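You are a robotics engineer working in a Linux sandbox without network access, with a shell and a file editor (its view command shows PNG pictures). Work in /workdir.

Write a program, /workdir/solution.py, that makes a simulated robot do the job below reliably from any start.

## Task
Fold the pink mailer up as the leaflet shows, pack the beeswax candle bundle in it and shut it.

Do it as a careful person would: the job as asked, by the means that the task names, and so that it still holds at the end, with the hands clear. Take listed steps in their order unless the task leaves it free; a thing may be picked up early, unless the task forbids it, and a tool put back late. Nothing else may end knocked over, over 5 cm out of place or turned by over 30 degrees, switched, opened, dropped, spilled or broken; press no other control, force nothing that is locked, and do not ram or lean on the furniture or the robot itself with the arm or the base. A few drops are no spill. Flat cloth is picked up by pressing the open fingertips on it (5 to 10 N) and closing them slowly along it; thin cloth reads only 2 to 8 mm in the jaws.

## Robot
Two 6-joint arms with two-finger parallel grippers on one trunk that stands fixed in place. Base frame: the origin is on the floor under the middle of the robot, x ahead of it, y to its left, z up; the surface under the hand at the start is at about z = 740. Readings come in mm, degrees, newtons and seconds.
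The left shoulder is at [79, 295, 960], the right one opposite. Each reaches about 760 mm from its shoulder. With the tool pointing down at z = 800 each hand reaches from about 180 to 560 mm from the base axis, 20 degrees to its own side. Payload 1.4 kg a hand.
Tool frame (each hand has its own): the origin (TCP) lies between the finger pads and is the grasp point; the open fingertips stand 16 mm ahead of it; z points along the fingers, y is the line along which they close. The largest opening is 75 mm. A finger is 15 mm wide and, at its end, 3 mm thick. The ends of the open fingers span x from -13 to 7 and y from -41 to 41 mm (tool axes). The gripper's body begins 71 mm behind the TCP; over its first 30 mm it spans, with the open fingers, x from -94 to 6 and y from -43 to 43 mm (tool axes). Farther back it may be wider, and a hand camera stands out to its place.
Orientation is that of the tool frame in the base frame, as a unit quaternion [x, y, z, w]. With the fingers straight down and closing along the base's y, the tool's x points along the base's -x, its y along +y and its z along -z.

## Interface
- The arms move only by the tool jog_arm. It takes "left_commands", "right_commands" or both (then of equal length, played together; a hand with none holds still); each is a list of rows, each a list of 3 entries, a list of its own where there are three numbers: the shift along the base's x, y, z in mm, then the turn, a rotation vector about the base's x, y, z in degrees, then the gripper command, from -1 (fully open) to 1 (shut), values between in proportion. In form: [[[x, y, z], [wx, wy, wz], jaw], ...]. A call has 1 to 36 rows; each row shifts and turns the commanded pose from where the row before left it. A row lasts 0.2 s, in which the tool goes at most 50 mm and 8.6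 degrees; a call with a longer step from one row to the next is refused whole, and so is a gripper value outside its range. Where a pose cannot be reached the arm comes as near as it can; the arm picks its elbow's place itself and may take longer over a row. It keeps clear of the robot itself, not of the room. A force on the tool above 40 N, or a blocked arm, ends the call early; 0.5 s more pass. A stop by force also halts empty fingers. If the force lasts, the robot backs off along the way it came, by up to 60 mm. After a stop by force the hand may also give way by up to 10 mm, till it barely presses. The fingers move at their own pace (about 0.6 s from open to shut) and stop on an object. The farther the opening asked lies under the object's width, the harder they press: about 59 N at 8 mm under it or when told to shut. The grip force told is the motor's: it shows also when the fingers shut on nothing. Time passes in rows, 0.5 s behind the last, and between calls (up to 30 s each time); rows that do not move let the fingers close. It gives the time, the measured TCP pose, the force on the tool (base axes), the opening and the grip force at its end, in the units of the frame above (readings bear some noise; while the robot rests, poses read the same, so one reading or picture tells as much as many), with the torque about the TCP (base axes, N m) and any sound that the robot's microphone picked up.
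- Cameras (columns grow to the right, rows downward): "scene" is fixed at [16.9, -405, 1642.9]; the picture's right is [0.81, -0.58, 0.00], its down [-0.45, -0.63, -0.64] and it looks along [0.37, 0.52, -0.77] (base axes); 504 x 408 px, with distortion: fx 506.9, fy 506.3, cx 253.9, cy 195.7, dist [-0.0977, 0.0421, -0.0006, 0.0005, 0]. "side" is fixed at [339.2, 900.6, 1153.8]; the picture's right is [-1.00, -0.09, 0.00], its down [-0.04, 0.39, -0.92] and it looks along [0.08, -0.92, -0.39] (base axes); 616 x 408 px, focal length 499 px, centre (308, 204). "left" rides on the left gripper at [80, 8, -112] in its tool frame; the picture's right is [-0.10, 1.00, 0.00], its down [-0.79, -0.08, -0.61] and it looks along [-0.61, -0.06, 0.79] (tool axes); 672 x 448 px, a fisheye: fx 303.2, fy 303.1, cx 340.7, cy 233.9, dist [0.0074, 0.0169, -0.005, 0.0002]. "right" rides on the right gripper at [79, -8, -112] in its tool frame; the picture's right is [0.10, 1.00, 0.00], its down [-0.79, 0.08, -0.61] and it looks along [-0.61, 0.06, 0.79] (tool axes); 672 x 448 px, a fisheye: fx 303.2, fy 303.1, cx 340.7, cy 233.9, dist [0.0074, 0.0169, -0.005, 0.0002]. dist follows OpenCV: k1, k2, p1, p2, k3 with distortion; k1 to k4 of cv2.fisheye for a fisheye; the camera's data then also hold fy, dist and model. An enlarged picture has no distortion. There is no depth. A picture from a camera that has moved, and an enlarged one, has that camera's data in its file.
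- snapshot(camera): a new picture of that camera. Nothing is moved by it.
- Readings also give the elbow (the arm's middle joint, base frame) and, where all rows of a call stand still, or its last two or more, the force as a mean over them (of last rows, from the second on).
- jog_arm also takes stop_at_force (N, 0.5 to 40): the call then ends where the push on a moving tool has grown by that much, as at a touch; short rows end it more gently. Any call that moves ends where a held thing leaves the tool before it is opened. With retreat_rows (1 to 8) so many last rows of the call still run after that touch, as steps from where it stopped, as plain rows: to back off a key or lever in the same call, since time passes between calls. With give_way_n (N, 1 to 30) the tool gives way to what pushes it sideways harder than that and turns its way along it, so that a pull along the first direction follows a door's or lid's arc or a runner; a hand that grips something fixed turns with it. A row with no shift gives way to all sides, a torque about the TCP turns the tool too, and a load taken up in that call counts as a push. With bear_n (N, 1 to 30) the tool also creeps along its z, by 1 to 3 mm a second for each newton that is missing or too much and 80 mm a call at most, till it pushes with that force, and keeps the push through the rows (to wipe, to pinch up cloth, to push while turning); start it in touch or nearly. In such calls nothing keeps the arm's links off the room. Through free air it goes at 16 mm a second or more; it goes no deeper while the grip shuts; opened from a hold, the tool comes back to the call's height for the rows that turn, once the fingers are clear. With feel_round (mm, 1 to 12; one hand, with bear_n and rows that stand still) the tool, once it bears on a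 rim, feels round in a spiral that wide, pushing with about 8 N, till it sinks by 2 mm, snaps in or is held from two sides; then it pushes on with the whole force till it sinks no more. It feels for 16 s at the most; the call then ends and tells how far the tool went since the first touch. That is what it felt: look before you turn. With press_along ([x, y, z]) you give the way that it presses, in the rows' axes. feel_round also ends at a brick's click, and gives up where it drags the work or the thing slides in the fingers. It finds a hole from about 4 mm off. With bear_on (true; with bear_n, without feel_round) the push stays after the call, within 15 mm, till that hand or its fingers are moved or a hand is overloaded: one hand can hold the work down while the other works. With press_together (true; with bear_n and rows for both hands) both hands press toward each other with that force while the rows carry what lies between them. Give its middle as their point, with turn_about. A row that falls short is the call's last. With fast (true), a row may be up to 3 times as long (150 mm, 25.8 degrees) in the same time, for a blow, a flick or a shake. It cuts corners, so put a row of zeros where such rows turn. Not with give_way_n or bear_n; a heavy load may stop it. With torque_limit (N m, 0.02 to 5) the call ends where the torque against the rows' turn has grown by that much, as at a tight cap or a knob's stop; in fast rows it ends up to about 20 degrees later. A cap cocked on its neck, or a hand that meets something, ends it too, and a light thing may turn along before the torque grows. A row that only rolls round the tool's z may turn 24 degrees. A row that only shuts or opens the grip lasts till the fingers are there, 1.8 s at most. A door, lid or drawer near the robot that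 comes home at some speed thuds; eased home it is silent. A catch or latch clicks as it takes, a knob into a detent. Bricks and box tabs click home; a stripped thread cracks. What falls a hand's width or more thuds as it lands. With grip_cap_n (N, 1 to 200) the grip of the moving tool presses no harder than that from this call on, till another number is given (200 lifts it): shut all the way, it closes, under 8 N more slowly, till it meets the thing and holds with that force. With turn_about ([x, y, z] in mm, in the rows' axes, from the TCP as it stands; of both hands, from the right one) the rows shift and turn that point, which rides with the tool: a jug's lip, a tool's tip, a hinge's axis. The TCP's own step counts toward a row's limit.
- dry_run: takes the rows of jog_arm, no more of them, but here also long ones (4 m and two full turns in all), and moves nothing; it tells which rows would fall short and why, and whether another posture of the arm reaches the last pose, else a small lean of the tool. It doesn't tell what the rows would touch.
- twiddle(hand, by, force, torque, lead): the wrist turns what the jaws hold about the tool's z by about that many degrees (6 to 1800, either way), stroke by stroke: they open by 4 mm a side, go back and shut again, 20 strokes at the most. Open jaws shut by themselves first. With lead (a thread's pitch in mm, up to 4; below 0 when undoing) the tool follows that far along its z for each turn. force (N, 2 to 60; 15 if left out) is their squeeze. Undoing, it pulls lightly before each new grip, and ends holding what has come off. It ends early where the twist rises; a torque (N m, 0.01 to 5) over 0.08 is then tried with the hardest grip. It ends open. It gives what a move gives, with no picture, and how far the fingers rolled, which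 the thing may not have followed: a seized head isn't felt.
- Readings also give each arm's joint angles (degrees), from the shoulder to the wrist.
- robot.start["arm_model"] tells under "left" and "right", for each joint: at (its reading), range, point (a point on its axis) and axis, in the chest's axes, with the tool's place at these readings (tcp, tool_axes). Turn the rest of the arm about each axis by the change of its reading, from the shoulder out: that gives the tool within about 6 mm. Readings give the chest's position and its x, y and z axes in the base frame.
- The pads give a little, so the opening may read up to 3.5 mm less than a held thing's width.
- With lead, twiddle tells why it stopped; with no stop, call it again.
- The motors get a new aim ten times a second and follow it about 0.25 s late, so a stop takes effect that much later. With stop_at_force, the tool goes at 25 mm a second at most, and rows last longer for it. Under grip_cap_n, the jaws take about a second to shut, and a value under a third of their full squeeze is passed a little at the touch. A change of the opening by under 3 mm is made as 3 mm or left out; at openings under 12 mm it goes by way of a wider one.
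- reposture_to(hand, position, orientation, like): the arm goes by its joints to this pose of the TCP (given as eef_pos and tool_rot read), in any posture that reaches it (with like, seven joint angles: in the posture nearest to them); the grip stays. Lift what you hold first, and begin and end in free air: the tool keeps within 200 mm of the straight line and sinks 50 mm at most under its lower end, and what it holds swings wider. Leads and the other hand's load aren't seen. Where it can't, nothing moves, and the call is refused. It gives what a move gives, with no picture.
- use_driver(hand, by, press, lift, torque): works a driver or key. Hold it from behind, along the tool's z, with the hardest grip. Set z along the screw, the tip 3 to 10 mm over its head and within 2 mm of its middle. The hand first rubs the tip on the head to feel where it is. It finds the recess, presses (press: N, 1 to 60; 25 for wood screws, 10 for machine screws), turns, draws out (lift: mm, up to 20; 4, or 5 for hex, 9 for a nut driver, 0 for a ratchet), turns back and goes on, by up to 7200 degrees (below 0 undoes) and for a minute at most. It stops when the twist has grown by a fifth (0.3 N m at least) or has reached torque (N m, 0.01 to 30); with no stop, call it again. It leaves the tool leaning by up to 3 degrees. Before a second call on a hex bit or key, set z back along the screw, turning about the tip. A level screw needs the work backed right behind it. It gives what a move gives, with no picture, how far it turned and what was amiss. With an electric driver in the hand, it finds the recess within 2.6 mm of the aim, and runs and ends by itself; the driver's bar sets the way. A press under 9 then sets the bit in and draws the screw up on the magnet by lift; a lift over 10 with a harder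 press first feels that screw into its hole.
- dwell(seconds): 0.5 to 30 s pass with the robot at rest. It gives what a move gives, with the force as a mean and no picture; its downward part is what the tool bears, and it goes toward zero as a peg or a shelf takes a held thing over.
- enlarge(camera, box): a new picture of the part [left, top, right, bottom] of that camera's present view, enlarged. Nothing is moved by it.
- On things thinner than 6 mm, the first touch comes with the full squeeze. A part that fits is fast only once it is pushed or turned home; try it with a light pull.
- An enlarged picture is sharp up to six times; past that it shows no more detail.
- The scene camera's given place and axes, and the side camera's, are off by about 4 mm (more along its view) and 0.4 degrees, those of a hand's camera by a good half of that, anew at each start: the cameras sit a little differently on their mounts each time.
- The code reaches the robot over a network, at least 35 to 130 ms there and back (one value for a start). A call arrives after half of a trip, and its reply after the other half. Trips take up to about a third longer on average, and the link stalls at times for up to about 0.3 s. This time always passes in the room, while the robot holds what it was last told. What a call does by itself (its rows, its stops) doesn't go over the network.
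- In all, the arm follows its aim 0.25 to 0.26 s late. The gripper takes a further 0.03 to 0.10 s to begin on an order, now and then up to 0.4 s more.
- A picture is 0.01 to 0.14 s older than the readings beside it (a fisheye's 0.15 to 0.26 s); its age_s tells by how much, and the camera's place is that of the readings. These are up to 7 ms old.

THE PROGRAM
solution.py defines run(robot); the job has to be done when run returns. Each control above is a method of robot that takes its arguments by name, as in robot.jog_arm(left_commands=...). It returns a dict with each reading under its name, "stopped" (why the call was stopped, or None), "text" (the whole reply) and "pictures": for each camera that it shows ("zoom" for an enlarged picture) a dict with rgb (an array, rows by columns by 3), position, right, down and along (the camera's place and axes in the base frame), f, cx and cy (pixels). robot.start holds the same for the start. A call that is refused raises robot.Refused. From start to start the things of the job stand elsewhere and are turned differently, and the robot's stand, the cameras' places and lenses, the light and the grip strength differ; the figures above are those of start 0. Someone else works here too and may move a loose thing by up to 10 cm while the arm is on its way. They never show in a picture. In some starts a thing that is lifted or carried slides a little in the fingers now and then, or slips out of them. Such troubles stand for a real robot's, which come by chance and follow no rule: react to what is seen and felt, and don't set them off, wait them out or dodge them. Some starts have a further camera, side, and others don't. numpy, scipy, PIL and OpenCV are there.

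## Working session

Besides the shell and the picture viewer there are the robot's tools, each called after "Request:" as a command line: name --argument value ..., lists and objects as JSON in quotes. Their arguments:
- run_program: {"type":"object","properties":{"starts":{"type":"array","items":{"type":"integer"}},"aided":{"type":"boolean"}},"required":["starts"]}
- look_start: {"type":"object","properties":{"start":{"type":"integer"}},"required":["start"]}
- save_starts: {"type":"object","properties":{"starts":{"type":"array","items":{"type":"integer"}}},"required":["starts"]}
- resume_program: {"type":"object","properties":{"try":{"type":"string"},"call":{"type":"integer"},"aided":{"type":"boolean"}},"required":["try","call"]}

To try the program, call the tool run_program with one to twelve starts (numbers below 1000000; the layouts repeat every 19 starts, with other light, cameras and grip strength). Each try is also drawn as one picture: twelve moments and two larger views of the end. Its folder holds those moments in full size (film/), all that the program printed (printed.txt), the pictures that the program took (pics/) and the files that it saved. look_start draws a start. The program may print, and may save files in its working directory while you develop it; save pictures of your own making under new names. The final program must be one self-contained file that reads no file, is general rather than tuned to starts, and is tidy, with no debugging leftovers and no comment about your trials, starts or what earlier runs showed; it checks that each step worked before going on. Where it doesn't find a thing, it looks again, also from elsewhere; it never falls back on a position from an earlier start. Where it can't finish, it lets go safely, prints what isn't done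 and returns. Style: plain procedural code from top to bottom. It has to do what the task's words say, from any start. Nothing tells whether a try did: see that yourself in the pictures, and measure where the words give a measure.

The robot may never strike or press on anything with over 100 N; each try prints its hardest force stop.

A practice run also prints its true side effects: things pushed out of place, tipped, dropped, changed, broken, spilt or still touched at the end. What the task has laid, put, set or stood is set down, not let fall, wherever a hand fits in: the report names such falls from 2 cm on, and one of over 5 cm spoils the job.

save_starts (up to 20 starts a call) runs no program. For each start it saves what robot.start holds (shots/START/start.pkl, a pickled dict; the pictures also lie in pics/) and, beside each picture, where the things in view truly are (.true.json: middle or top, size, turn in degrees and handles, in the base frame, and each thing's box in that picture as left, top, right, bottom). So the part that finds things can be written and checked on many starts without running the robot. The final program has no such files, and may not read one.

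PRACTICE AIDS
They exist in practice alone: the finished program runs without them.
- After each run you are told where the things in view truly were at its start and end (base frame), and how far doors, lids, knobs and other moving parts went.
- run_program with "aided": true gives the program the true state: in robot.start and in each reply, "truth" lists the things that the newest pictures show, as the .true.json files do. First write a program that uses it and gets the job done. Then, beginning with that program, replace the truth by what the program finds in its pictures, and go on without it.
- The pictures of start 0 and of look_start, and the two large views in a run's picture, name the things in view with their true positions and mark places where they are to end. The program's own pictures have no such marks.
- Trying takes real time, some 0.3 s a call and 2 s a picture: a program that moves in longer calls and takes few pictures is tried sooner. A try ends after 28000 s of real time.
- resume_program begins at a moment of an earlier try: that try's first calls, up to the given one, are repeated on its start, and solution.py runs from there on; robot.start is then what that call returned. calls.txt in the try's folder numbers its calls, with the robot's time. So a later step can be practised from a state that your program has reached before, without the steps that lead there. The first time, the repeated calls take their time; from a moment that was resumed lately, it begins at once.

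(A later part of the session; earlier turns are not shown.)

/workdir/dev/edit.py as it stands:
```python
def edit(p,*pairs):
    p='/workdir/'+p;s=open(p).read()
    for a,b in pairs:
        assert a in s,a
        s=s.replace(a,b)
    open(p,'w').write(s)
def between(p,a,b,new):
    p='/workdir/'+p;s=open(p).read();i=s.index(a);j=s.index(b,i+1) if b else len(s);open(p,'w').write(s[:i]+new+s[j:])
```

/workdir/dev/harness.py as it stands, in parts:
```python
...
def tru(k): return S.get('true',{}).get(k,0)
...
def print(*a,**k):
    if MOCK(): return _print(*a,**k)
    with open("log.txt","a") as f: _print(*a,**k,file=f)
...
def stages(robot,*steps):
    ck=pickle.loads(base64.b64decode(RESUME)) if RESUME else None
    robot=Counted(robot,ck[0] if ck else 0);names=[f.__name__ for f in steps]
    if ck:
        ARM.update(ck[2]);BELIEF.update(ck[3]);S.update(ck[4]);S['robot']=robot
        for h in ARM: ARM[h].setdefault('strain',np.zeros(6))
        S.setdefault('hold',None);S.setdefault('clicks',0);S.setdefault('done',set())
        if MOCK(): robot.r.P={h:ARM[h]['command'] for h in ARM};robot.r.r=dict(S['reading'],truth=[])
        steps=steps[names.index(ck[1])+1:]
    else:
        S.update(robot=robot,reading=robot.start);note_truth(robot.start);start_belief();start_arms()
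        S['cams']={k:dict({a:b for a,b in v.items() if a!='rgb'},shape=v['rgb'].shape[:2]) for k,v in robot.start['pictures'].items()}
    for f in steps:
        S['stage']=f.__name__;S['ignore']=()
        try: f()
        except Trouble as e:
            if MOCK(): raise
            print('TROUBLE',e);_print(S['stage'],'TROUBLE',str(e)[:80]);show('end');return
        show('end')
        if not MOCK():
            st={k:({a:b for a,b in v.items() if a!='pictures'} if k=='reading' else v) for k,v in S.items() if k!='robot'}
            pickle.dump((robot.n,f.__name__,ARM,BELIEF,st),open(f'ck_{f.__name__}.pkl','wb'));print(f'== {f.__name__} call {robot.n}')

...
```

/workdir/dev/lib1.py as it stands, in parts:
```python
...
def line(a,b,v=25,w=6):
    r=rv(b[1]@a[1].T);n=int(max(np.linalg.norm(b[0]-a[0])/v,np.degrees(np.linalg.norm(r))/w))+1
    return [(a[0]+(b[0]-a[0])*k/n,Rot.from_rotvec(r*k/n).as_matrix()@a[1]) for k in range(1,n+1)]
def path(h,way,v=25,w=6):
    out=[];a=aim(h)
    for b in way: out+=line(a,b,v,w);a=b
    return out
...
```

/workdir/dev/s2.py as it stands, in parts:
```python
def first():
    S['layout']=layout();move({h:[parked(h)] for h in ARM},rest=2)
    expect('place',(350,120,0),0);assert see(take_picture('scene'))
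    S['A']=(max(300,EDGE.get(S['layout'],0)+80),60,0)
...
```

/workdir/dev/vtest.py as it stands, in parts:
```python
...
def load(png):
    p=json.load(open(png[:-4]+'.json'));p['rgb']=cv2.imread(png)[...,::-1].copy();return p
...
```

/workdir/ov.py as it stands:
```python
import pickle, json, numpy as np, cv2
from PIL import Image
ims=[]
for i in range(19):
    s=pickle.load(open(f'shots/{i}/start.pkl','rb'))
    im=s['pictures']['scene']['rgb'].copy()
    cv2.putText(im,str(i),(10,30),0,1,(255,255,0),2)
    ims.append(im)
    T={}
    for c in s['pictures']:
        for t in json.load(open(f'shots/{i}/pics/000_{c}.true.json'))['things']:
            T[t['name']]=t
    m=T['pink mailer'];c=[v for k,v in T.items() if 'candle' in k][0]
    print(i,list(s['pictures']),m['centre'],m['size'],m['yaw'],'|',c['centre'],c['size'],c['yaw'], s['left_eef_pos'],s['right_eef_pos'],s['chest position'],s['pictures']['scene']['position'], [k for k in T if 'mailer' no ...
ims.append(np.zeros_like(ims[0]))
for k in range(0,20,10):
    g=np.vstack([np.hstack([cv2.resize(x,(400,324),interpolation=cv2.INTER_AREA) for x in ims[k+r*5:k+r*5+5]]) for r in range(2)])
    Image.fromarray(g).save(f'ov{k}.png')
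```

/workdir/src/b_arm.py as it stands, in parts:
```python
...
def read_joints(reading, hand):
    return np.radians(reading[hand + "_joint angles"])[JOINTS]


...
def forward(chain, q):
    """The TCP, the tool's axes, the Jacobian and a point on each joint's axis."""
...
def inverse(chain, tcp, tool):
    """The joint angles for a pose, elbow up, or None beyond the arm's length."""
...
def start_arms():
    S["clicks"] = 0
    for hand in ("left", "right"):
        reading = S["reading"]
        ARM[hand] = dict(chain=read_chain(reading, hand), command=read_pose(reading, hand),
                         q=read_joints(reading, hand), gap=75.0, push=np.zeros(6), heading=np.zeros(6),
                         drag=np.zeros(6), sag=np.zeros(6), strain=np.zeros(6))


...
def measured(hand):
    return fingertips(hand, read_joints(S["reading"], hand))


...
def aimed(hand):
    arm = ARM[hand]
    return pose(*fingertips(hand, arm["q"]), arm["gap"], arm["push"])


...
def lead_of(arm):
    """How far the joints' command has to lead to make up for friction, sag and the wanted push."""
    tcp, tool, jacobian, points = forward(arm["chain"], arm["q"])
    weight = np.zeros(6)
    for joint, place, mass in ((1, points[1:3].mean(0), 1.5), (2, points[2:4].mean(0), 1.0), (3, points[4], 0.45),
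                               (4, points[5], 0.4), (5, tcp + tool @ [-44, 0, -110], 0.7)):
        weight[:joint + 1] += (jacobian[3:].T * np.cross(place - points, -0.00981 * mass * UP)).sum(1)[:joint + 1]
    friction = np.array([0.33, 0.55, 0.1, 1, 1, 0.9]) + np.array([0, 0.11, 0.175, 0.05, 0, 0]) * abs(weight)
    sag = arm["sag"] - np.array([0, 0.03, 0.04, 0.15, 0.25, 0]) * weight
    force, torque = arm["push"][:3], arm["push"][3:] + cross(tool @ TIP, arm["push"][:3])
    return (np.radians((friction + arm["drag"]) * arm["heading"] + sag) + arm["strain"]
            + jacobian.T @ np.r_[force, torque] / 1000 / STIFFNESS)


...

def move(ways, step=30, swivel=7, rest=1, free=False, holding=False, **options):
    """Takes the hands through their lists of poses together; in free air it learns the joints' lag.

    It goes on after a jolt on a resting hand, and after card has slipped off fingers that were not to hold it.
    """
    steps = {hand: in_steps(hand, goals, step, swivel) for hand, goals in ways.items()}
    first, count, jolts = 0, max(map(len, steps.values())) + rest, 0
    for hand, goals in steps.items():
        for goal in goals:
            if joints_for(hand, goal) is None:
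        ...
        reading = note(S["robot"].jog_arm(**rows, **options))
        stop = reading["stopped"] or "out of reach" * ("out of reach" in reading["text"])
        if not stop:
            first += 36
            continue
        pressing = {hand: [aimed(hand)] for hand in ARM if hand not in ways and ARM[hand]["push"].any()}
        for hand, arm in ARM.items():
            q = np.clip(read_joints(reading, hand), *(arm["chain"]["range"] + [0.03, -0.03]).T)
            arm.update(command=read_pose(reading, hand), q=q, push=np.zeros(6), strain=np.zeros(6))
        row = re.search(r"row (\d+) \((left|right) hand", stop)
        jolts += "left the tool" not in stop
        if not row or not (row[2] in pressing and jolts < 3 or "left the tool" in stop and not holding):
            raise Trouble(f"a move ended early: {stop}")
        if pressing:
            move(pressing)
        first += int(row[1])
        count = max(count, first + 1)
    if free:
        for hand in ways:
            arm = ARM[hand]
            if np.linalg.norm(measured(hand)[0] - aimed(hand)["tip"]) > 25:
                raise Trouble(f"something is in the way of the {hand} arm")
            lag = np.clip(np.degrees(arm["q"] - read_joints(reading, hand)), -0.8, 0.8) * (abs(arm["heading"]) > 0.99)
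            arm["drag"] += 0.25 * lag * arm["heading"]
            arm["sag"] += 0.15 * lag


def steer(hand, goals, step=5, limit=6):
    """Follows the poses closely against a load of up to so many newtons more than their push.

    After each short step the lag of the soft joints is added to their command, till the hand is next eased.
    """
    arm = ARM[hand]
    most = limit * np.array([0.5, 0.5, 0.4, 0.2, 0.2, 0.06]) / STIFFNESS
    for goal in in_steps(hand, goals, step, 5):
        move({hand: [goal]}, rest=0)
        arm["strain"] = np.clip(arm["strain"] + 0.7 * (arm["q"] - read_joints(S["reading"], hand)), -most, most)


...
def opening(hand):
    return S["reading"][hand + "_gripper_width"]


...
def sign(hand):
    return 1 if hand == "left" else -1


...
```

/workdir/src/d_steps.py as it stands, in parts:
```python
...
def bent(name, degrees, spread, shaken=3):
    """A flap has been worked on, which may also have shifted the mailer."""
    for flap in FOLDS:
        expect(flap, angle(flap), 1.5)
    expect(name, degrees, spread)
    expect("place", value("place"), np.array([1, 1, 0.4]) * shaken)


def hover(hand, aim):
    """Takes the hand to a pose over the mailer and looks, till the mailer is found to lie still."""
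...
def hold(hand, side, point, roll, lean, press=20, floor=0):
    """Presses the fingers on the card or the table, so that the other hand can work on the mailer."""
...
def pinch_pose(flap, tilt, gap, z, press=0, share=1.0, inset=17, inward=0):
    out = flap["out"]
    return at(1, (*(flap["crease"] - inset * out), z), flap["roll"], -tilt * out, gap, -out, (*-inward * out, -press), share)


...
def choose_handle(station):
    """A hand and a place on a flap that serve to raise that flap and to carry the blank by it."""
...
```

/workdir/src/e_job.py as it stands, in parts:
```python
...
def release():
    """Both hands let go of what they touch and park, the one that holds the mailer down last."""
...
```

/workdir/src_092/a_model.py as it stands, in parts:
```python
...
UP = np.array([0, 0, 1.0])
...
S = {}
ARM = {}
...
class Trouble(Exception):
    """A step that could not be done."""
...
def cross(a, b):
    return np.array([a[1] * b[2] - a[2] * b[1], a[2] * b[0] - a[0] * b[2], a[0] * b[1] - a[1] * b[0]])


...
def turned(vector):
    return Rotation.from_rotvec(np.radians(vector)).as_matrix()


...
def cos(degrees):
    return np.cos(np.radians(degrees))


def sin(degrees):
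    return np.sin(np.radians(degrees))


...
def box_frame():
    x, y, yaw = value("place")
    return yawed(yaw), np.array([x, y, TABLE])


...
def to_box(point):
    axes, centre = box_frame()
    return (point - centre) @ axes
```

```bash
cd /workdir && grep -n -A16 'def take_picture' src/c_vision.py; grep -n -A42 '^def look(' src/c_vision.py | cut -c1-150; head -20 dev/ve.py; cat mk.sh
```

```text
3:def take_picture(camera):
4-    """A camera's new picture with its tint (above 0 on pink card, below 0 on the green table), its pinkness from
5-    0 to 1, and where no dark part of the robot is in the way."""
6-    picture = dict(S["robot"].snapshot(camera=camera)["pictures"][camera], name=camera)
7-    red, green, blue = cv2.GaussianBlur(picture["rgb"].astype("f4"), (0, 0), 0.7).transpose(2, 0, 1)
8-    tint = (red - green) / (red + green + 20)
9-    pink = np.clip((tint - np.maximum(0.9 * green - blue, 0) / (green + 10) - 0.02) / 0.1, 0, 1)
10-    dark = cleaned((abs(tint) < 0.075) & (green < 0.62 * np.percentile(green, 80)), 6)
11-    picture.update(tint=tint, pink=pink, clear=1 - cv2.dilate(dark, np.ones((5, 5))).astype("f4"))
12-    if camera in ARM:
13-        picture["q"] = read_joints(S["reading"], camera)
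14-    return picture
15-
16-
17-def cleaned(mask, width=3):
18-    return cv2.morphologyEx(mask.astype("u1"), cv2.MORPH_OPEN, np.ones((width, width)))
19-
274:def look(hand):
275-    return follow(take_picture(hand))
276-
277-
278-def look_which(hand, *guesses):
279-    """Looks at the mailer where some folds may be in one of several states, each a dict of their angles."""
280-    picture, mean, cov, scores = take_picture(hand), BELIEF["mean"], BELIEF["cov"], []
281-    for guess in guesses:
282-        BELIEF.update(mean=mean.copy(), cov=cov.copy())
283-        for name, degrees in guess.items():
284-            expect(name, degrees, 7)
285-        scores.append(settle(picture, BELIEF["mean"].copy())[1].sum())
286-    print('which', np.round(scores))  #D
287-    BELIEF.update(mean=mean, cov=cov)
288-    for name, degrees in guesses[np.argmax(scores)].items():
289-        expect(name, degrees, 7)
290-    follow(picture)
291-
292-
293-def top_view(picture, height):
294-    """Points 2 mm apart on a level plane, the picture's colours there, and which lie within the green table."""
295-    points = np.mgrid[40:760:2.0, -680:600:2.0, TABLE + height:TABLE + height + 1][..., 0].transpose(1, 2, 0)
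296-    pixels = project(picture, camera_of(picture), points)
297-    table = cleaned(sample(picture["tint"], pixels) < -0.06, 9)
298-    if table.any():
299-        cv2.fillConvexPoly(table, cv2.convexHull(cv2.findNonZero(table)), 1)
300-    return points[..., :2], sample(picture["rgb"], pixels).astype("f4").transpose(2, 0, 1), table > 0
301-
302-
303-def find_bundle(picture):
304-    """The middle and direction of the yellow wax in a picture and whether the whole bundle shows, or None."""
305-    points, (red, green, blue), table = top_view(picture, 24)
306-    wax = cleaned(table & (red > green) & (green > 1.6 * blue + 8))
307-    if wax.sum() < 30:
308-        return None
309-    densest = points.reshape(-1, 2)[cv2.blur(wax.astype("f4"), (41, 41)).argmax()]
310-    spots = points[(wax > 0) & (np.linalg.norm(points - densest, axis=2) < 150)]
311-    axes = np.linalg.eigh(np.cov(spots.T))[1]
312-    low, high = np.percentile(spots @ axes, (1, 99), axis=0)
313-    width, length = high - low
314-    return dict(centre=axes @ (low + high) / 2, yaw=np.degrees(np.arctan2(axes[1, 1], axes[0, 1])),
315-                whole=42 < width < 72 and 118 < length < 156)
316-
# ve.py [-v] globs : fit dumped looks, report errors against truth
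import sys;sys.path.insert(0,'/workdir/dev')
from ov import *
from multiprocessing import Pool
def short(k): return 'lid' if k=='lid' else ''.join(w[0] for w in k.split())+('' if ' ' in k else k[1])
def one(f):
    pic,T=restore(f);b={k:(angle(k),doubt(k)[0]) for k in list(PANELS)[1:]};t=time.time();ok=see(pic)
    e=to_box(np.array(T['box'][:3]))[:2];y=wrap(T['box'][3]-value('place')[2])
    bad=[f"{short(k)} {T[k]:.0f}:{b[k][0]:.0f}({b[k][1]:.0f})>{angle(k):.0f}({doubt(k)[0]:.0f})" for k in b if k in T and abs(angle(k)-T[k])>4.5]
    return f,ok,np.array(S['votes']).round(),e.round(),round(y,1),bad,[abs(angle(k)-T[k]) for k in b if k in T and b[k][1]>3.5],time.time()-t,pic['name']
if __name__=='__main__':
    F=[f for g in sys.argv[1:] for f in sorted(glob.glob(g))]
    with Pool(2) as p: R_=p.map(one,F)
    for r in R_:
        if not r[1] or r[5] or abs(r[3]).max()>6 or abs(r[4])>2: print(r[0][5:].replace('_start','s').replace('see_','')[:-4],r[8][0],'' if r[1] else 'FAIL',*r[2:5],'; '.join(r[5]))
    E=np.array(sum((r[6] for r in R_),[]));print(len(R_),'looks, failed',sum(not r[1] for r in R_),'fold err median',np.median(E).round(1),'>5:',(E>5).sum(),'>10:',(E>10).sum(),'of',len(E),'time',round(np.mean([r[7] for r in R_]),2))
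#!/bin/bash
# mk.sh file [checkpoint.pkl] : builds dev solution.py from src/*.py + harness + dev/file
cd /workdir; (cat src/[a-y]_*.py dev/harness.py; echo "RESUME='$( [ -n "$2" ] && base64 -w0 $2)'"; cat dev/$1) > solution.py
[ -n "$2" ] && python3 -c "import pickle;print('resume at call',pickle.load(open('$2','rb'))[:2])"
[ -z "$NOMOCK" ] && python3 dev/mock.py ${ST:-6}
```

```bash
cd /workdir && cat dev/ov.py | head -22; cat > dev/lagfit.py <<'E'
import sys;sys.path.insert(0,'/workdir/dev')
from ov import *
np.set_printoptions(precision=2,suppress=True,linewidth=200)
rows=[]
def weight_of(arm):
    tcp, tool, jacobian, points = forward(arm["chain"], arm["q"])
    weight = np.zeros(6)
    for joint, place, mass in ((1, points[1:3].mean(0), 1.5), (2, points[2:4].mean(0), 1.0), (3, points[4], 0.45),
                               (4, points[5], 0.4), (5, tcp + tool @ [-44, 0, -110], 0.7)):
        weight[:joint + 1] += (jacobian[3:].T * np.cross(place - points, -0.00981 * mass * UP)).sum(1)[:joint + 1]
    return weight
for f in [f for g in sys.argv[1:] for f in sorted(glob.glob(g))]:
    A,B,pic,T=pickle.load(open(f,'rb'))
    if 'q' not in pic: continue
    arm=A[pic['name']];arm.setdefault('strain',np.zeros(6))
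    if arm['push'].any(): continue
    lead=lead_of(arm)
    tcp,tool=forward(arm['chain'],arm['q']+lead)[:2]
    qc=inverse(arm['chain'],*arm['command'])
    if qc is None: continue
    rows.append(dict(f=f,hand=pic['name'],need=np.degrees(qc-pic['q']),lag=np.degrees(arm['q']-pic['q']),heading=arm['heading'],w=weight_of(arm),q=np.degrees(arm['q']),cmderr=np.degrees(qc-arm['q']-lead),drag=arm['drag'],sag=arm['sag']))
pickle.dump(rows,open('/tmp/lag.pkl','wb'))
print(len(rows))
for j in range(6):
    R=[r for r in rows if abs(r['heading'][j])>.99]
    h=np.array([r['heading'][j] for r in R]);w=np.array([r['w'][j] for r in R]);y=np.array([r['need'][j] for r in R]);lag=np.array([r['lag'][j] for r in R])
    X=np.c_[h,h*abs(w),w,np.ones(len(h))];ok=np.ones(len(h),bool)
    for _ in range(5):
        c=np.linalg.lstsq(X[ok],y[ok],rcond=None)[0];e=y-X@c;ok=abs(e)<3*e[ok].std()
    print(j,len(R),c,'res',e[ok].std().round(2),'out',(~ok).sum(),'lag sd',lag.std().round(2),'w',w.min().round(1),w.max().round(1))
E
python3 dev/lagfit.py 'runs/093*/see*' 'runs/092*/see*'
```

```text
# ov.py out.png true|belief scale files... : overlays of dumped looks
import sys;sys.path.insert(0,'/workdir/dev')
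from vtest import *
def restore(f):
    A,B,p,T=pickle.load(open(f,'rb'));ARM.update(A);BELIEF.update(B);S['robot']=R();S['robot'].p=p
    if 'q' in p: S['reading']={p['name']+'_joint angles':np.insert(np.degrees(p['q']),2,0)}
    return take_picture(p['name']),T
def to_truth(T,place=True):
    for k,v in T.items():
        if k in PANELS: value(k)[:]=v
    if place: value('place')[:]=T['box'][0],T['box'][1],T['box'][3]
if __name__=='__main__':
    ims=[]
    for f in sys.argv[4:]:
        pic,T=restore(f)
        if sys.argv[2]=="true": to_truth(T)
        if sys.argv[2]=="fit": see(pic)
        pic['rgb']=(255*(pic['rgb']/255.)**.7).astype('u1');ims.append(overlay(pic,float(sys.argv[3])))
    H=max(i.shape[0] for i in ims);W=max(i.shape[1] for i in ims);ims=[cv2.copyMakeBorder(i,0,H-i.shape[0],0,W-i.shape[1],0) for i in ims]
    if len(ims)%2 and len(ims)>1: ims.append(ims[0]*0)
    cv2.imwrite(sys.argv[1],np.vstack([np.hstack(ims[k:k+2]) for k in range(0,len(ims),2)]))
1360
0 1293 [ 0.25  0.    0.   -0.03] res 0.25 out 124 lag sd 0.44 w 0.0 0.0
1 1254 [ 0.34  0.12  0.01 -0.39] res 0.45 out 81 lag sd 0.7 w 4.0 13.0
2 1342 [-0.56  0.31 -0.21  0.78] res 0.57 out 95 lag sd 1.89 w 2.8 6.2
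3 1343 [ 0.81  0.56 -0.29  0.29] res 0.66 out 92 lag sd 2.08 w -0.6 1.3
4 1138 [ 0.81  0.54 -0.31  0.02] res 0.49 out 35 lag sd 0.59 w -0.2 0.4
5 1314 [   0.86 -549.09 -118.52   -0.11] res 0.48 out 90 lag sd 0.88 w -0.0 0.0
```

```bash
cd /workdir && cat > /tmp/l2.py <<'E'
import pickle,numpy as np,cv2
rows=pickle.load(open('/tmp/lag.pkl','rb'))
runs=['093_start0','093_start2','093_start9','093_start4']
im=np.full((6*110,4*330,3),255,'u1')
for c,run in enumerate(runs):
  for r in rows:
    if run+'/' not in r['f']: continue
    n=int(r['f'][-7:-4]);w=r['w']
    fr=np.array([0.33, 0.55, 0.1, 1, 1, 0.9]) + np.array([0, 0.11, 0.175, 0.05, 0, 0]) * abs(w)
    e=r['need']-(fr*r['heading']-np.array([0, 0.03, 0.04, 0.15, 0.25, 0])*w)
    for j in range(6):
        cv2.line(im,(c*330,55+j*110),(c*330+320,55+j*110),(200,200,200))
        p=(c*330+int(n*2.6),int(55+j*110-np.clip(e[j],-2.6,2.6)*20))
        cv2.circle(im,p,2,(0,0,255) if r['hand']=='left' else (255,0,0),-1 if r['heading'][j]>0 else 1)
cv2.imwrite('/tmp/l2.png',im)
E
python3 /tmp/l2.py
```

```text
(no output)
```

View /tmp/l2.png

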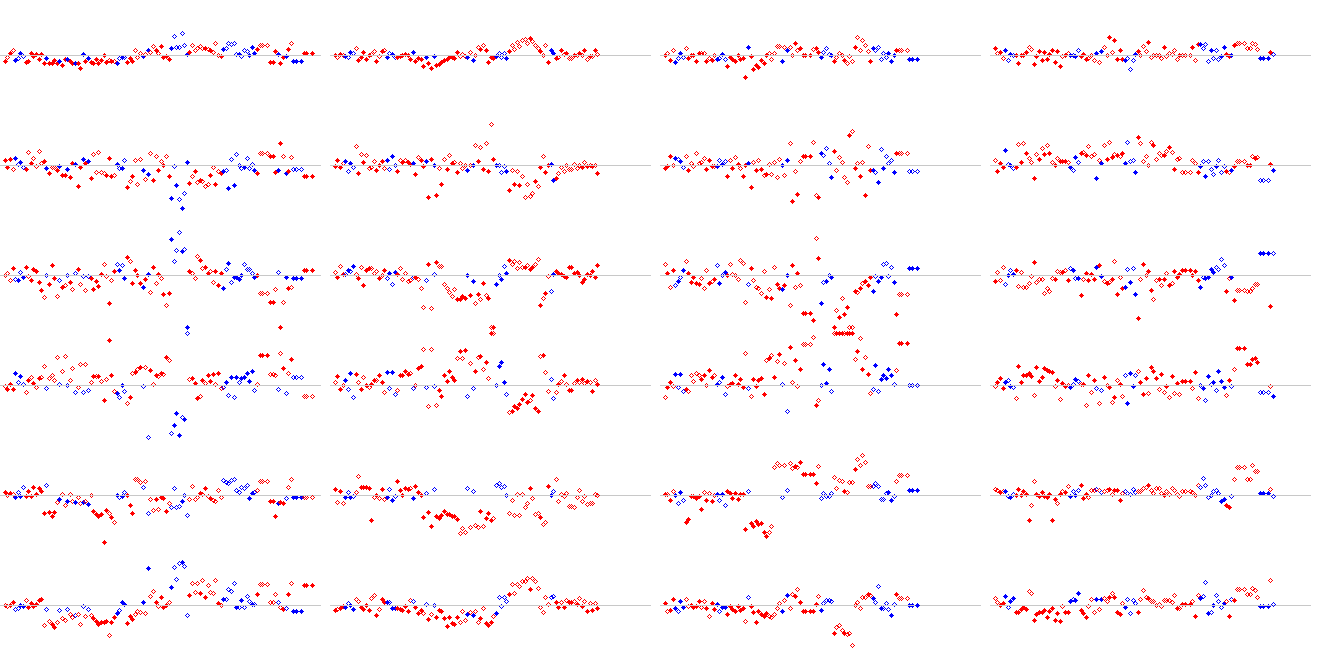

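```bash
cd /workdir && cat > /tmp/l3.py <<'E'
import pickle,numpy as np,re,glob,os
np.set_printoptions(precision=2,suppress=True,linewidth=200)
rows=pickle.load(open('/tmp/lag.pkl','rb'))
N={}
for d in glob.glob('runs/09[23]_start*'):
    last={'left':None,'right':None};done=set()
    for l in open(d+'/log.txt'):
        m=re.match(r'== (\w+) call',l)
        if m:
            for h in last:
                if h not in done: last[h]=m[1]
        if '!!' in l and ('stopped' in l or 'out of reach' in l):
            done.add('left' if 'left hand' in l else 'right')
    for h in last: N[d,h]=pickle.load(open(f'{d}/ck_{last[h]}.pkl','rb'))[4]['nsee'] if last[h] else 0
def nominal(r):
    w=r['w'];return (np.array([0.33, 0.55, 0.1, 1, 1, 0.9]) + np.array([0, 0.11, 0.175, 0.05, 0, 0]) * abs(w))*r['heading']-np.array([0, 0.03, 0.04, 0.15, 0.25, 0])*w
pre=[r for r in rows if int(r['f'][-7:-4])<=N[os.path.dirname(r['f']),r['hand']]]
post=[r for r in rows if int(r['f'][-7:-4])>N[os.path.dirname(r['f']),r['hand']]]
print(len(pre),len(post))
for j in range(6):
    R=[r for r in pre if abs(r['heading'][j])>.99]
    h=np.array([r['heading'][j] for r in R]);w=np.array([r['w'][j] for r in R]);y=np.array([r['need'][j] for r in R]);nom=np.array([nominal(r)[j] for r in R])
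    X=np.c_[h,h*abs(w),w,np.ones(len(h))] if 0<j<5 else np.c_[h,np.ones(len(h))];ok=np.ones(len(h),bool)
    for _ in range(3):
        c=np.linalg.lstsq(X[ok],y[ok],rcond=None)[0];e=y-X@c;ok=abs(e)<3*e[ok].std()
    print(j,len(R),c,'res',e[ok].std().round(2),'out',(~ok).sum(),'nominal rms',np.sqrt(np.mean((y-nom)**2)).round(2),'post rms',np.sqrt(np.median([(r['need']-nominal(r))[j]**2 for r in post])*2.2).round(2))
E
python3 /tmp/l3.py
```

```text
500 860
0 486 [ 0.29 -0.04] res 0.18 out 7 nominal rms 0.21 post rms 0.37
1 478 [ 0.4   0.12 -0.02 -0.03] res 0.36 out 2 nominal rms 0.38 post rms 0.64
2 493 [-0.44  0.28 -0.1   0.34] res 0.44 out 7 nominal rms 0.48 post rms 0.73
3 495 [ 1.    0.37 -0.08  0.02] res 0.37 out 4 nominal rms 0.41 post rms 0.86
4 435 [1.   0.2  0.3  0.04] res 0.21 out 9 nominal rms 0.3 post rms 0.66
5 462 [ 0.77 -0.01] res 0.28 out 2 nominal rms 0.32 post rms 0.58
```

```bash
cd /workdir && python3 - <<'E'
import sys;sys.path.insert(0,'dev')
from edit import *
edit('src/b_arm.py',
('''                         drag=np.zeros(6), sag=np.zeros(6), strain=np.zeros(6))''','''                         strain=np.zeros(6), checks=3)'''),
('''    friction = np.array([0.33, 0.55, 0.1, 1, 1, 0.9]) + np.array([0, 0.11, 0.175, 0.05, 0, 0]) * abs(weight)
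    sag = arm["sag"] - np.array([0, 0.03, 0.04, 0.15, 0.25, 0]) * weight
''','''    friction = np.array([0.3, 0.45, 0.1, 1, 1, 0.8]) + np.array([0, 0.115, 0.165, 0.3, 0.2, 0]) * abs(weight)
    sag = np.array([0, 0.025, 0.03, 0.08, 0, 0]) * weight
'''),
('''    return (np.radians((friction + arm["drag"]) * arm["heading"] + sag) + arm["strain"]''','''    return (np.radians(friction * arm["heading"] - sag) + arm["strain"]'''),
('''push=np.zeros(6), strain=np.zeros(6))
        row =''','''push=np.zeros(6), strain=np.zeros(6), checks=0)
        row ='''),
('''def move(ways,''','''def check_command(hand):
    """In free air the hand's offset from its aim tells where the robot's command truly is, which a stop blurs."""
    arm = ARM[hand]
    if np.linalg.norm(measured(hand)[0] - aimed(hand)["tip"]) > 30:
        raise Trouble(f"something is in the way of the {hand} arm")
    ahead = np.clip(read_joints(S["reading"], hand) - arm["q"], -0.05, 0.05) * (abs(arm["heading"]) > 0.99)
    shift, turn = np.split(forward(arm["chain"], arm["q"])[2] @ ahead * max(1 / (arm["checks"] + 1.2), 0.25), 2)
    tcp, tool = arm["command"]
    arm.update(command=(tcp + shift, turned(np.degrees(turn)) @ tool), checks=arm["checks"] + 1)


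def move(ways,'''),
('in free air it learns the joints\' lag.','free says that they end in free air.'))
between('src/b_arm.py','''        for hand in ways:
            arm = ARM[hand]
            if np.linalg.norm''','def steer','''        for hand in ways:
            check_command(hand)


''')
edit('dev/harness.py',("ARM[h].setdefault('strain',np.zeros(6))","ARM[h].setdefault('strain',np.zeros(6));ARM[h].setdefault('checks',0)"))
E
sed -n '/    if free:/,/def steer/p' src/b_arm.py; cat dev/edit.py; for s in 1 0; do echo == $s; awk '/== clear_bundle/{f=1} /== bring_blank/{f=0} f' runs/093_start$s/log.txt | grep -E '^w|^a[0-9-]|pinched|carried' | sed -E 's/ r\[[^]]*\]//g; s/!! .*left the tool.*/LEFT/; s/ (r|l)(t|i)=[-0-9?\/]+//g' | paste - - - | cut -c1-260 | head -10; done
```

```text
    if free:
        for hand in ways:
            check_command(hand)


def steer(hand, goals, step=5, limit=6):
def edit(p,*pairs):
    p='/workdir/'+p;s=open(p).read()
    for a,b in pairs:
        assert a in s,a
        s=s.replace(a,b)
    open(p,'w').write(s)
def between(p,a,b,new):
    p='/workdir/'+p;s=open(p).read();i=s.index(a);j=s.index(b,i+1) if b else len(s);open(p,'w').write(s[:i]+new+s[j:])
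== 1
w17.6,g14 e[-1.4 1.1 -1.2] F[ 6 1 23] w60.2 g14 w-6.1,g13,a51	a51 e[-8.6 -0.4 -5.9] F[ 7 -3 18] w36.5 g13	[88] pinched: rw=25 | box [-3 -2  2] -0
w10.8,g2 e[-1 -0.6 -1.1] F[ 6 2 21] w48.3 g2 w-9.7,g0,a111	a111 e[-13.7 -0.9 -8.6] F[ 6 -3 18] w27.8 g0	[108] pinched: rw=62 | box [-2 -2  2] -1
[122] carried: rw=88/61 | box [119  88   2] 108	w14.5,g14 e[ 0.3 2.5 -1 ] F[ 2 -7 20] w65.9 g14 w-10.8,g0,a1	a1 e[ 0 16.9 -9.7] F[ 1 1 22] w40.6 g0
[168] pinched: rw=17/14 fr=1 | box [-1  1  2] -0	w15.9,g12 e[ 1.2 0.6 -0.5] F[ 1 -5 20] w67.2 g12 w-11.3,g0,a1	a1 e[-0.7 17.5 -9.8] F[ 0 2 23] w40.0 g0
[193] pinched: rw=18 fr=1 | box [-1  2  2] -1	w15.7,g13 e[ 0.2 1.3 -1 ] F[ 3 -6 20] w66.9 g13 w-8.6,g0,a0	a0 e[-0.8 16.4 -9.1] F[ 0 2 22] w42.6 g0
[217] pinched: rw=18 fr=0 | box [-1  2  2] 0	w15.9,g13 e[ 1.5 0.6 -0.5] F[ 2 -5 20] w67.2 g13 w-10.7,g0,a0	a0 e[ -1.6 16.4 -10 ] F[ 1 2 22] w40.6 g0
[242] pinched: rw=18 fr=0 | box [-1  1  2] -1	w17.3,g16 e[ 1.1 1.5 -0.6] F[ 1 -5 21] w68.5 g16 w-11.8,g0,a0	a0 e[-0.5 17.7 -9.9] F[ 0 1 23] w39.4 g0
[266] pinched: rw=18 fr=0/3 | box [-3  0  2] -1	w17.2,g16 e[-0.9 2.4 -1.7] F[ 2 -7 21] w68.5 g16 w-10.7,g0,a0	a0 e[ -1.2 17.9 -10 ] F[ 0 2 23] w40.6 g0
[291] pinched: rw=18 fr=0 | box [-2  0  2] -1	w17.2,g16 e[-0  2.3 -1.8] F[ 2 -7 20] w68.5 g16 w-11.0,g0,a0	a0 e[ -0.6 17.7 -10.3] F[ 1 2 23] w40.3 g0
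[316] pinched: rw=18 ro=0 fr=0/4 | box [-3 -0  2] -1	w15.7,g12 e[-0.1 1.4 -1.5] F[ 1 -7 21] w66.9 g12 w-8.6,g0,a0	a0 e[-0.6 16 -8.9] F[-0 0 22] w42.6 g0
== 0
w16.7,g11 e[ 0.8 0.6 -0.7] F[ 1 -5 25] w68.1 g11 w-10.5,g0,a0	a0 e[ 2.4 20.5 -7.8] F[-4 -5 18] w40.9 g0	[90] pinched:  | box [1 2 2] 0
w14.3,g14 e[ 0.4 0.1 -0.9] F[ 1 -5 24] w65.5 g14 w-8.6,g0,a0	a0 e[ 2.2 20.7 -7.2] F[-4 -6 18] w42.6 g0	[116] pinched:  | box [2 1 1] -1
w14.1,g9 e[-1.6 0.1 -1.7] F[ 1 -5 25] w65.5 g9 w-9.6,g0,a0	a0 e[ 2.2 21.8 -8 ] F[-5 -6 17] w41.8 g0	[141] pinched:  | box [4 2 2] -1
w13.2,g16 e[-1.8 0.3 -1.6] F[ 3 -4 23] w64.4 g16   !! 152.6 ['stopped in row 3 (left hand): the force on the tool passed its limit at 40 N (the readings are from after the stop); the commanded pose is now the measured one'] [-0.3, 0.6, 0.4] [-0.4, -0.2, -1.2]	
[191] pinched: fr=14 | box [-1  1  2] -0	w11.9,g7 e[-0.7 -2.9 -2.5] F[-2 -5 25] w60.6 g7 folding the front: the left hand cannot reach [460. 145. 763.]	w14.4,g13 e[-0.2 -0.8 -2.1] F[ 0 -6 26] w64.1 g13 folding the front: the left hand cannot reach [463. 143. 7
w16.5,g12 e[ 0.5 0.3 -2.6] F[ 1 -4 25] w66.1 g12 folding the front: the left hand cannot reach [464. 143. 763.]	w17.1,g13 e[-0.2 0.4 -2.9] F[ 0 -5 25] w66.7 g13 folding the front: the left hand cannot reach [464. 144. 763.]	w14.8,g14 e[-0.4 -0.7 -2.8] F[-4 -3 
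a55 e[ 0.5 10.4 -7.6] F[-5 -8 17] w46.4 g15	[351] pinched: fr=27 | box [-2  1  2] 1	w14.4,g10 e[-0.6 -2.8 -3.3] F[-3 -6 25] w58.3 g10 w-10.8,g0,a101
a101 e[ 0.1 15.6 -11.2] F[-5 -8 18] w33.1 g0	[376] pinched: fr=55 | box [-3  1  2] 1	[390] carried: fr=85/55 | box [ -97 -208    3] 24 tilt 1
```

```bash
cd /workdir && grep -A22 'def pinch_up' src_092/d_steps.py | tail -15; for d in runs/092_start*; do echo -n "$(basename $d) "; grep -E 'pinched' $d/log.txt | grep -oE ' (fr|tu|rw|rbe)=[-0-9]+' | tr -d '\n' | cut -c1-200; echo; done
```

```text
    move({hand: [pinch_pose(flap, -2, wide, 3), pinch_pose(flap, -2, wide, 1, 10, 0.5)]}, step=3)
    pressed = pinch_pose(flap, -2, span + 17, 1, PRESS, 0.72, inward=3)
    move({hand: [pinch_pose(flap, -2, span + 17, 1, 10, 0.5), pressed]})
    move({hand: [dict(pressed, gap=span + 10)]}, rest=0, grip_cap_n=15)
    print(f"w{opening(hand)-span:.1f},g{S['reading'][hand+'_finger_force']:.0f}", err(hand), end=' ')  #D
    bent(flap["name"], start + 22, 15)
    move({hand: [dict(pinch_pose(flap, tilt, span + 12 * cos(tilt), 1, PRESS - tilt / 12, 1, 12, max(5 - tilt / 5, 0)),
                      gap=span - 1 - min(tilt / 3.5, 9)) for tilt in rise * sin(np.linspace(5, 90, 16))]}, rest=0)
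    print(f"w{opening(hand)-span:.1f},g{S['reading'][hand+'_finger_force']:.0f},a{tru(flap['name']):.0f}")  #D
    move({hand: [pinch_pose(flap, rise, wide - 5, 1, 8, 1, 12), pinch_pose(flap, rise - 5, wide, 1, 3, 1, 12)]},
         rest=2, grip_cap_n=200)
    move({hand: [pinch_pose(flap, rise - 5, wide, 4, inset=12), pinch_pose(flap, rise / 2, wide, 70, inset=4)]}, rest=2)
    if MOCK(): value(flap["name"])[:] = 31  #D
    look(hand)
    show('pinched')  #D
092_start0  fr=4

092_start14  rbe=23 rbe=40 fr=8 rbe=14 fr=26 rbe=14 fr=54 rbe=14 rbe=14 tu=21 rbe=14 tu=35

092_start15  fr=3 fr=17 fr=32 tu=19 tu=33

092_start17  fr=22 fr=38 tu=20 tu=35

092_start2  rbe=22 rbe=53 rbe=16 rbe=16 rbe=16 fr=6 rbe=16 fr=24 rbe=17 fr=37 rbe=17 tu=6 rbe=17 tu=25 rbe=17

092_start6  rw=24 rw=40 fr=13 rw=14 fr=29 rw=14 rw=14 tu=21 rw=14 tu=35

092_start7  fr=16 fr=25 fr=50 tu=19 tu=33

092_start9 
```

```bash
cd /workdir
cat > dev/p1.py <<'E'
def trial(hand,flap,inward,cap,share,t0,press=22,inset=17):
    wide=flap["length"]+6+inset;span=flap['length']
    P=lambda tilt,gap,z,pr=0,sh=1.0,inw=0: pinch_pose(flap,tilt,gap,z,pr,sh,inset,inw)
    hover(hand, lambda: P(0, wide, 70))
    move({hand: [P(t0, wide, 25)]})
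    move({hand: [P(t0, wide, 7)]}, step=7, free=True)
    move({hand: [P(t0, wide, 3), P(t0, wide, 1, 10, 0.5)]}, step=3)
    pressed = P(t0, span + inset, 1, press, share, inward)
    move({hand: [P(t0, span + inset, 1, 10, 0.5), pressed]})
    move({hand: [dict(pressed, gap=span + inset-7)]}, rest=0, grip_cap_n=cap)
    print('TRIAL',inward,cap,share,t0,press,inset)
    def rep(tag):
        tip,tool=measured(hand);A=box_frame()[0];y=tool[:,1]@A;y=y*np.sign(-y[1]);w=opening(hand);c=to_box(tip)
        F=np.array(S['reading'][hand+'_ft_force'])@A
        print(f"{tag:3} a={tru('front'):.1f} ez={51*sin(tru('front')):.1f} psi={np.degrees(np.arcsin(y[2])):.1f} out={(c+y*w/2)[1:]} in={(c-y*w/2)[1:]} w={w:.1f} g={S['reading'][hand+'_finger_force']:.0f} F={F[1:].round()} bv={to_box(np.array(S['true']['box'][:3]))[1]:.1f}")
    rep(t0)
    for tilt in (0,3,6,9,12):
        move({hand: [dict(P(tilt, span + inset * cos(tilt), 1, press, 1, inward),gap=span+inset-18)]}, rest=0);rep(tilt)
    move({hand: [P(0, wide, 1, 8, 1), P(0, wide, 1, 3, 1)]},rest=2, grip_cap_n=200)
    move({hand: [P(0, wide, 4), P(0, wide, 70)]}, rest=2)
    bent('front',tru('front'),2)
def trials():
    hand,flap,rise=choose_handle((300,60,0));print(hand,flap)
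    for v in ((7,15,.72,-2),(2,15,.72,-2),(2,15,.3,-3),(2,25,.5,-2),(7,25,.3,-3),(0,10,.5,-2)):
        try: trial(hand,flap,*v)
        except Trouble as t: print(t);release()
def run(robot): stages(robot,find_mailer,calibrate,trials)
E
ST=17 ./mk.sh p1.py 2>&1 | tail -3 | cut -c1-200
```

```text
mock ok 131
```

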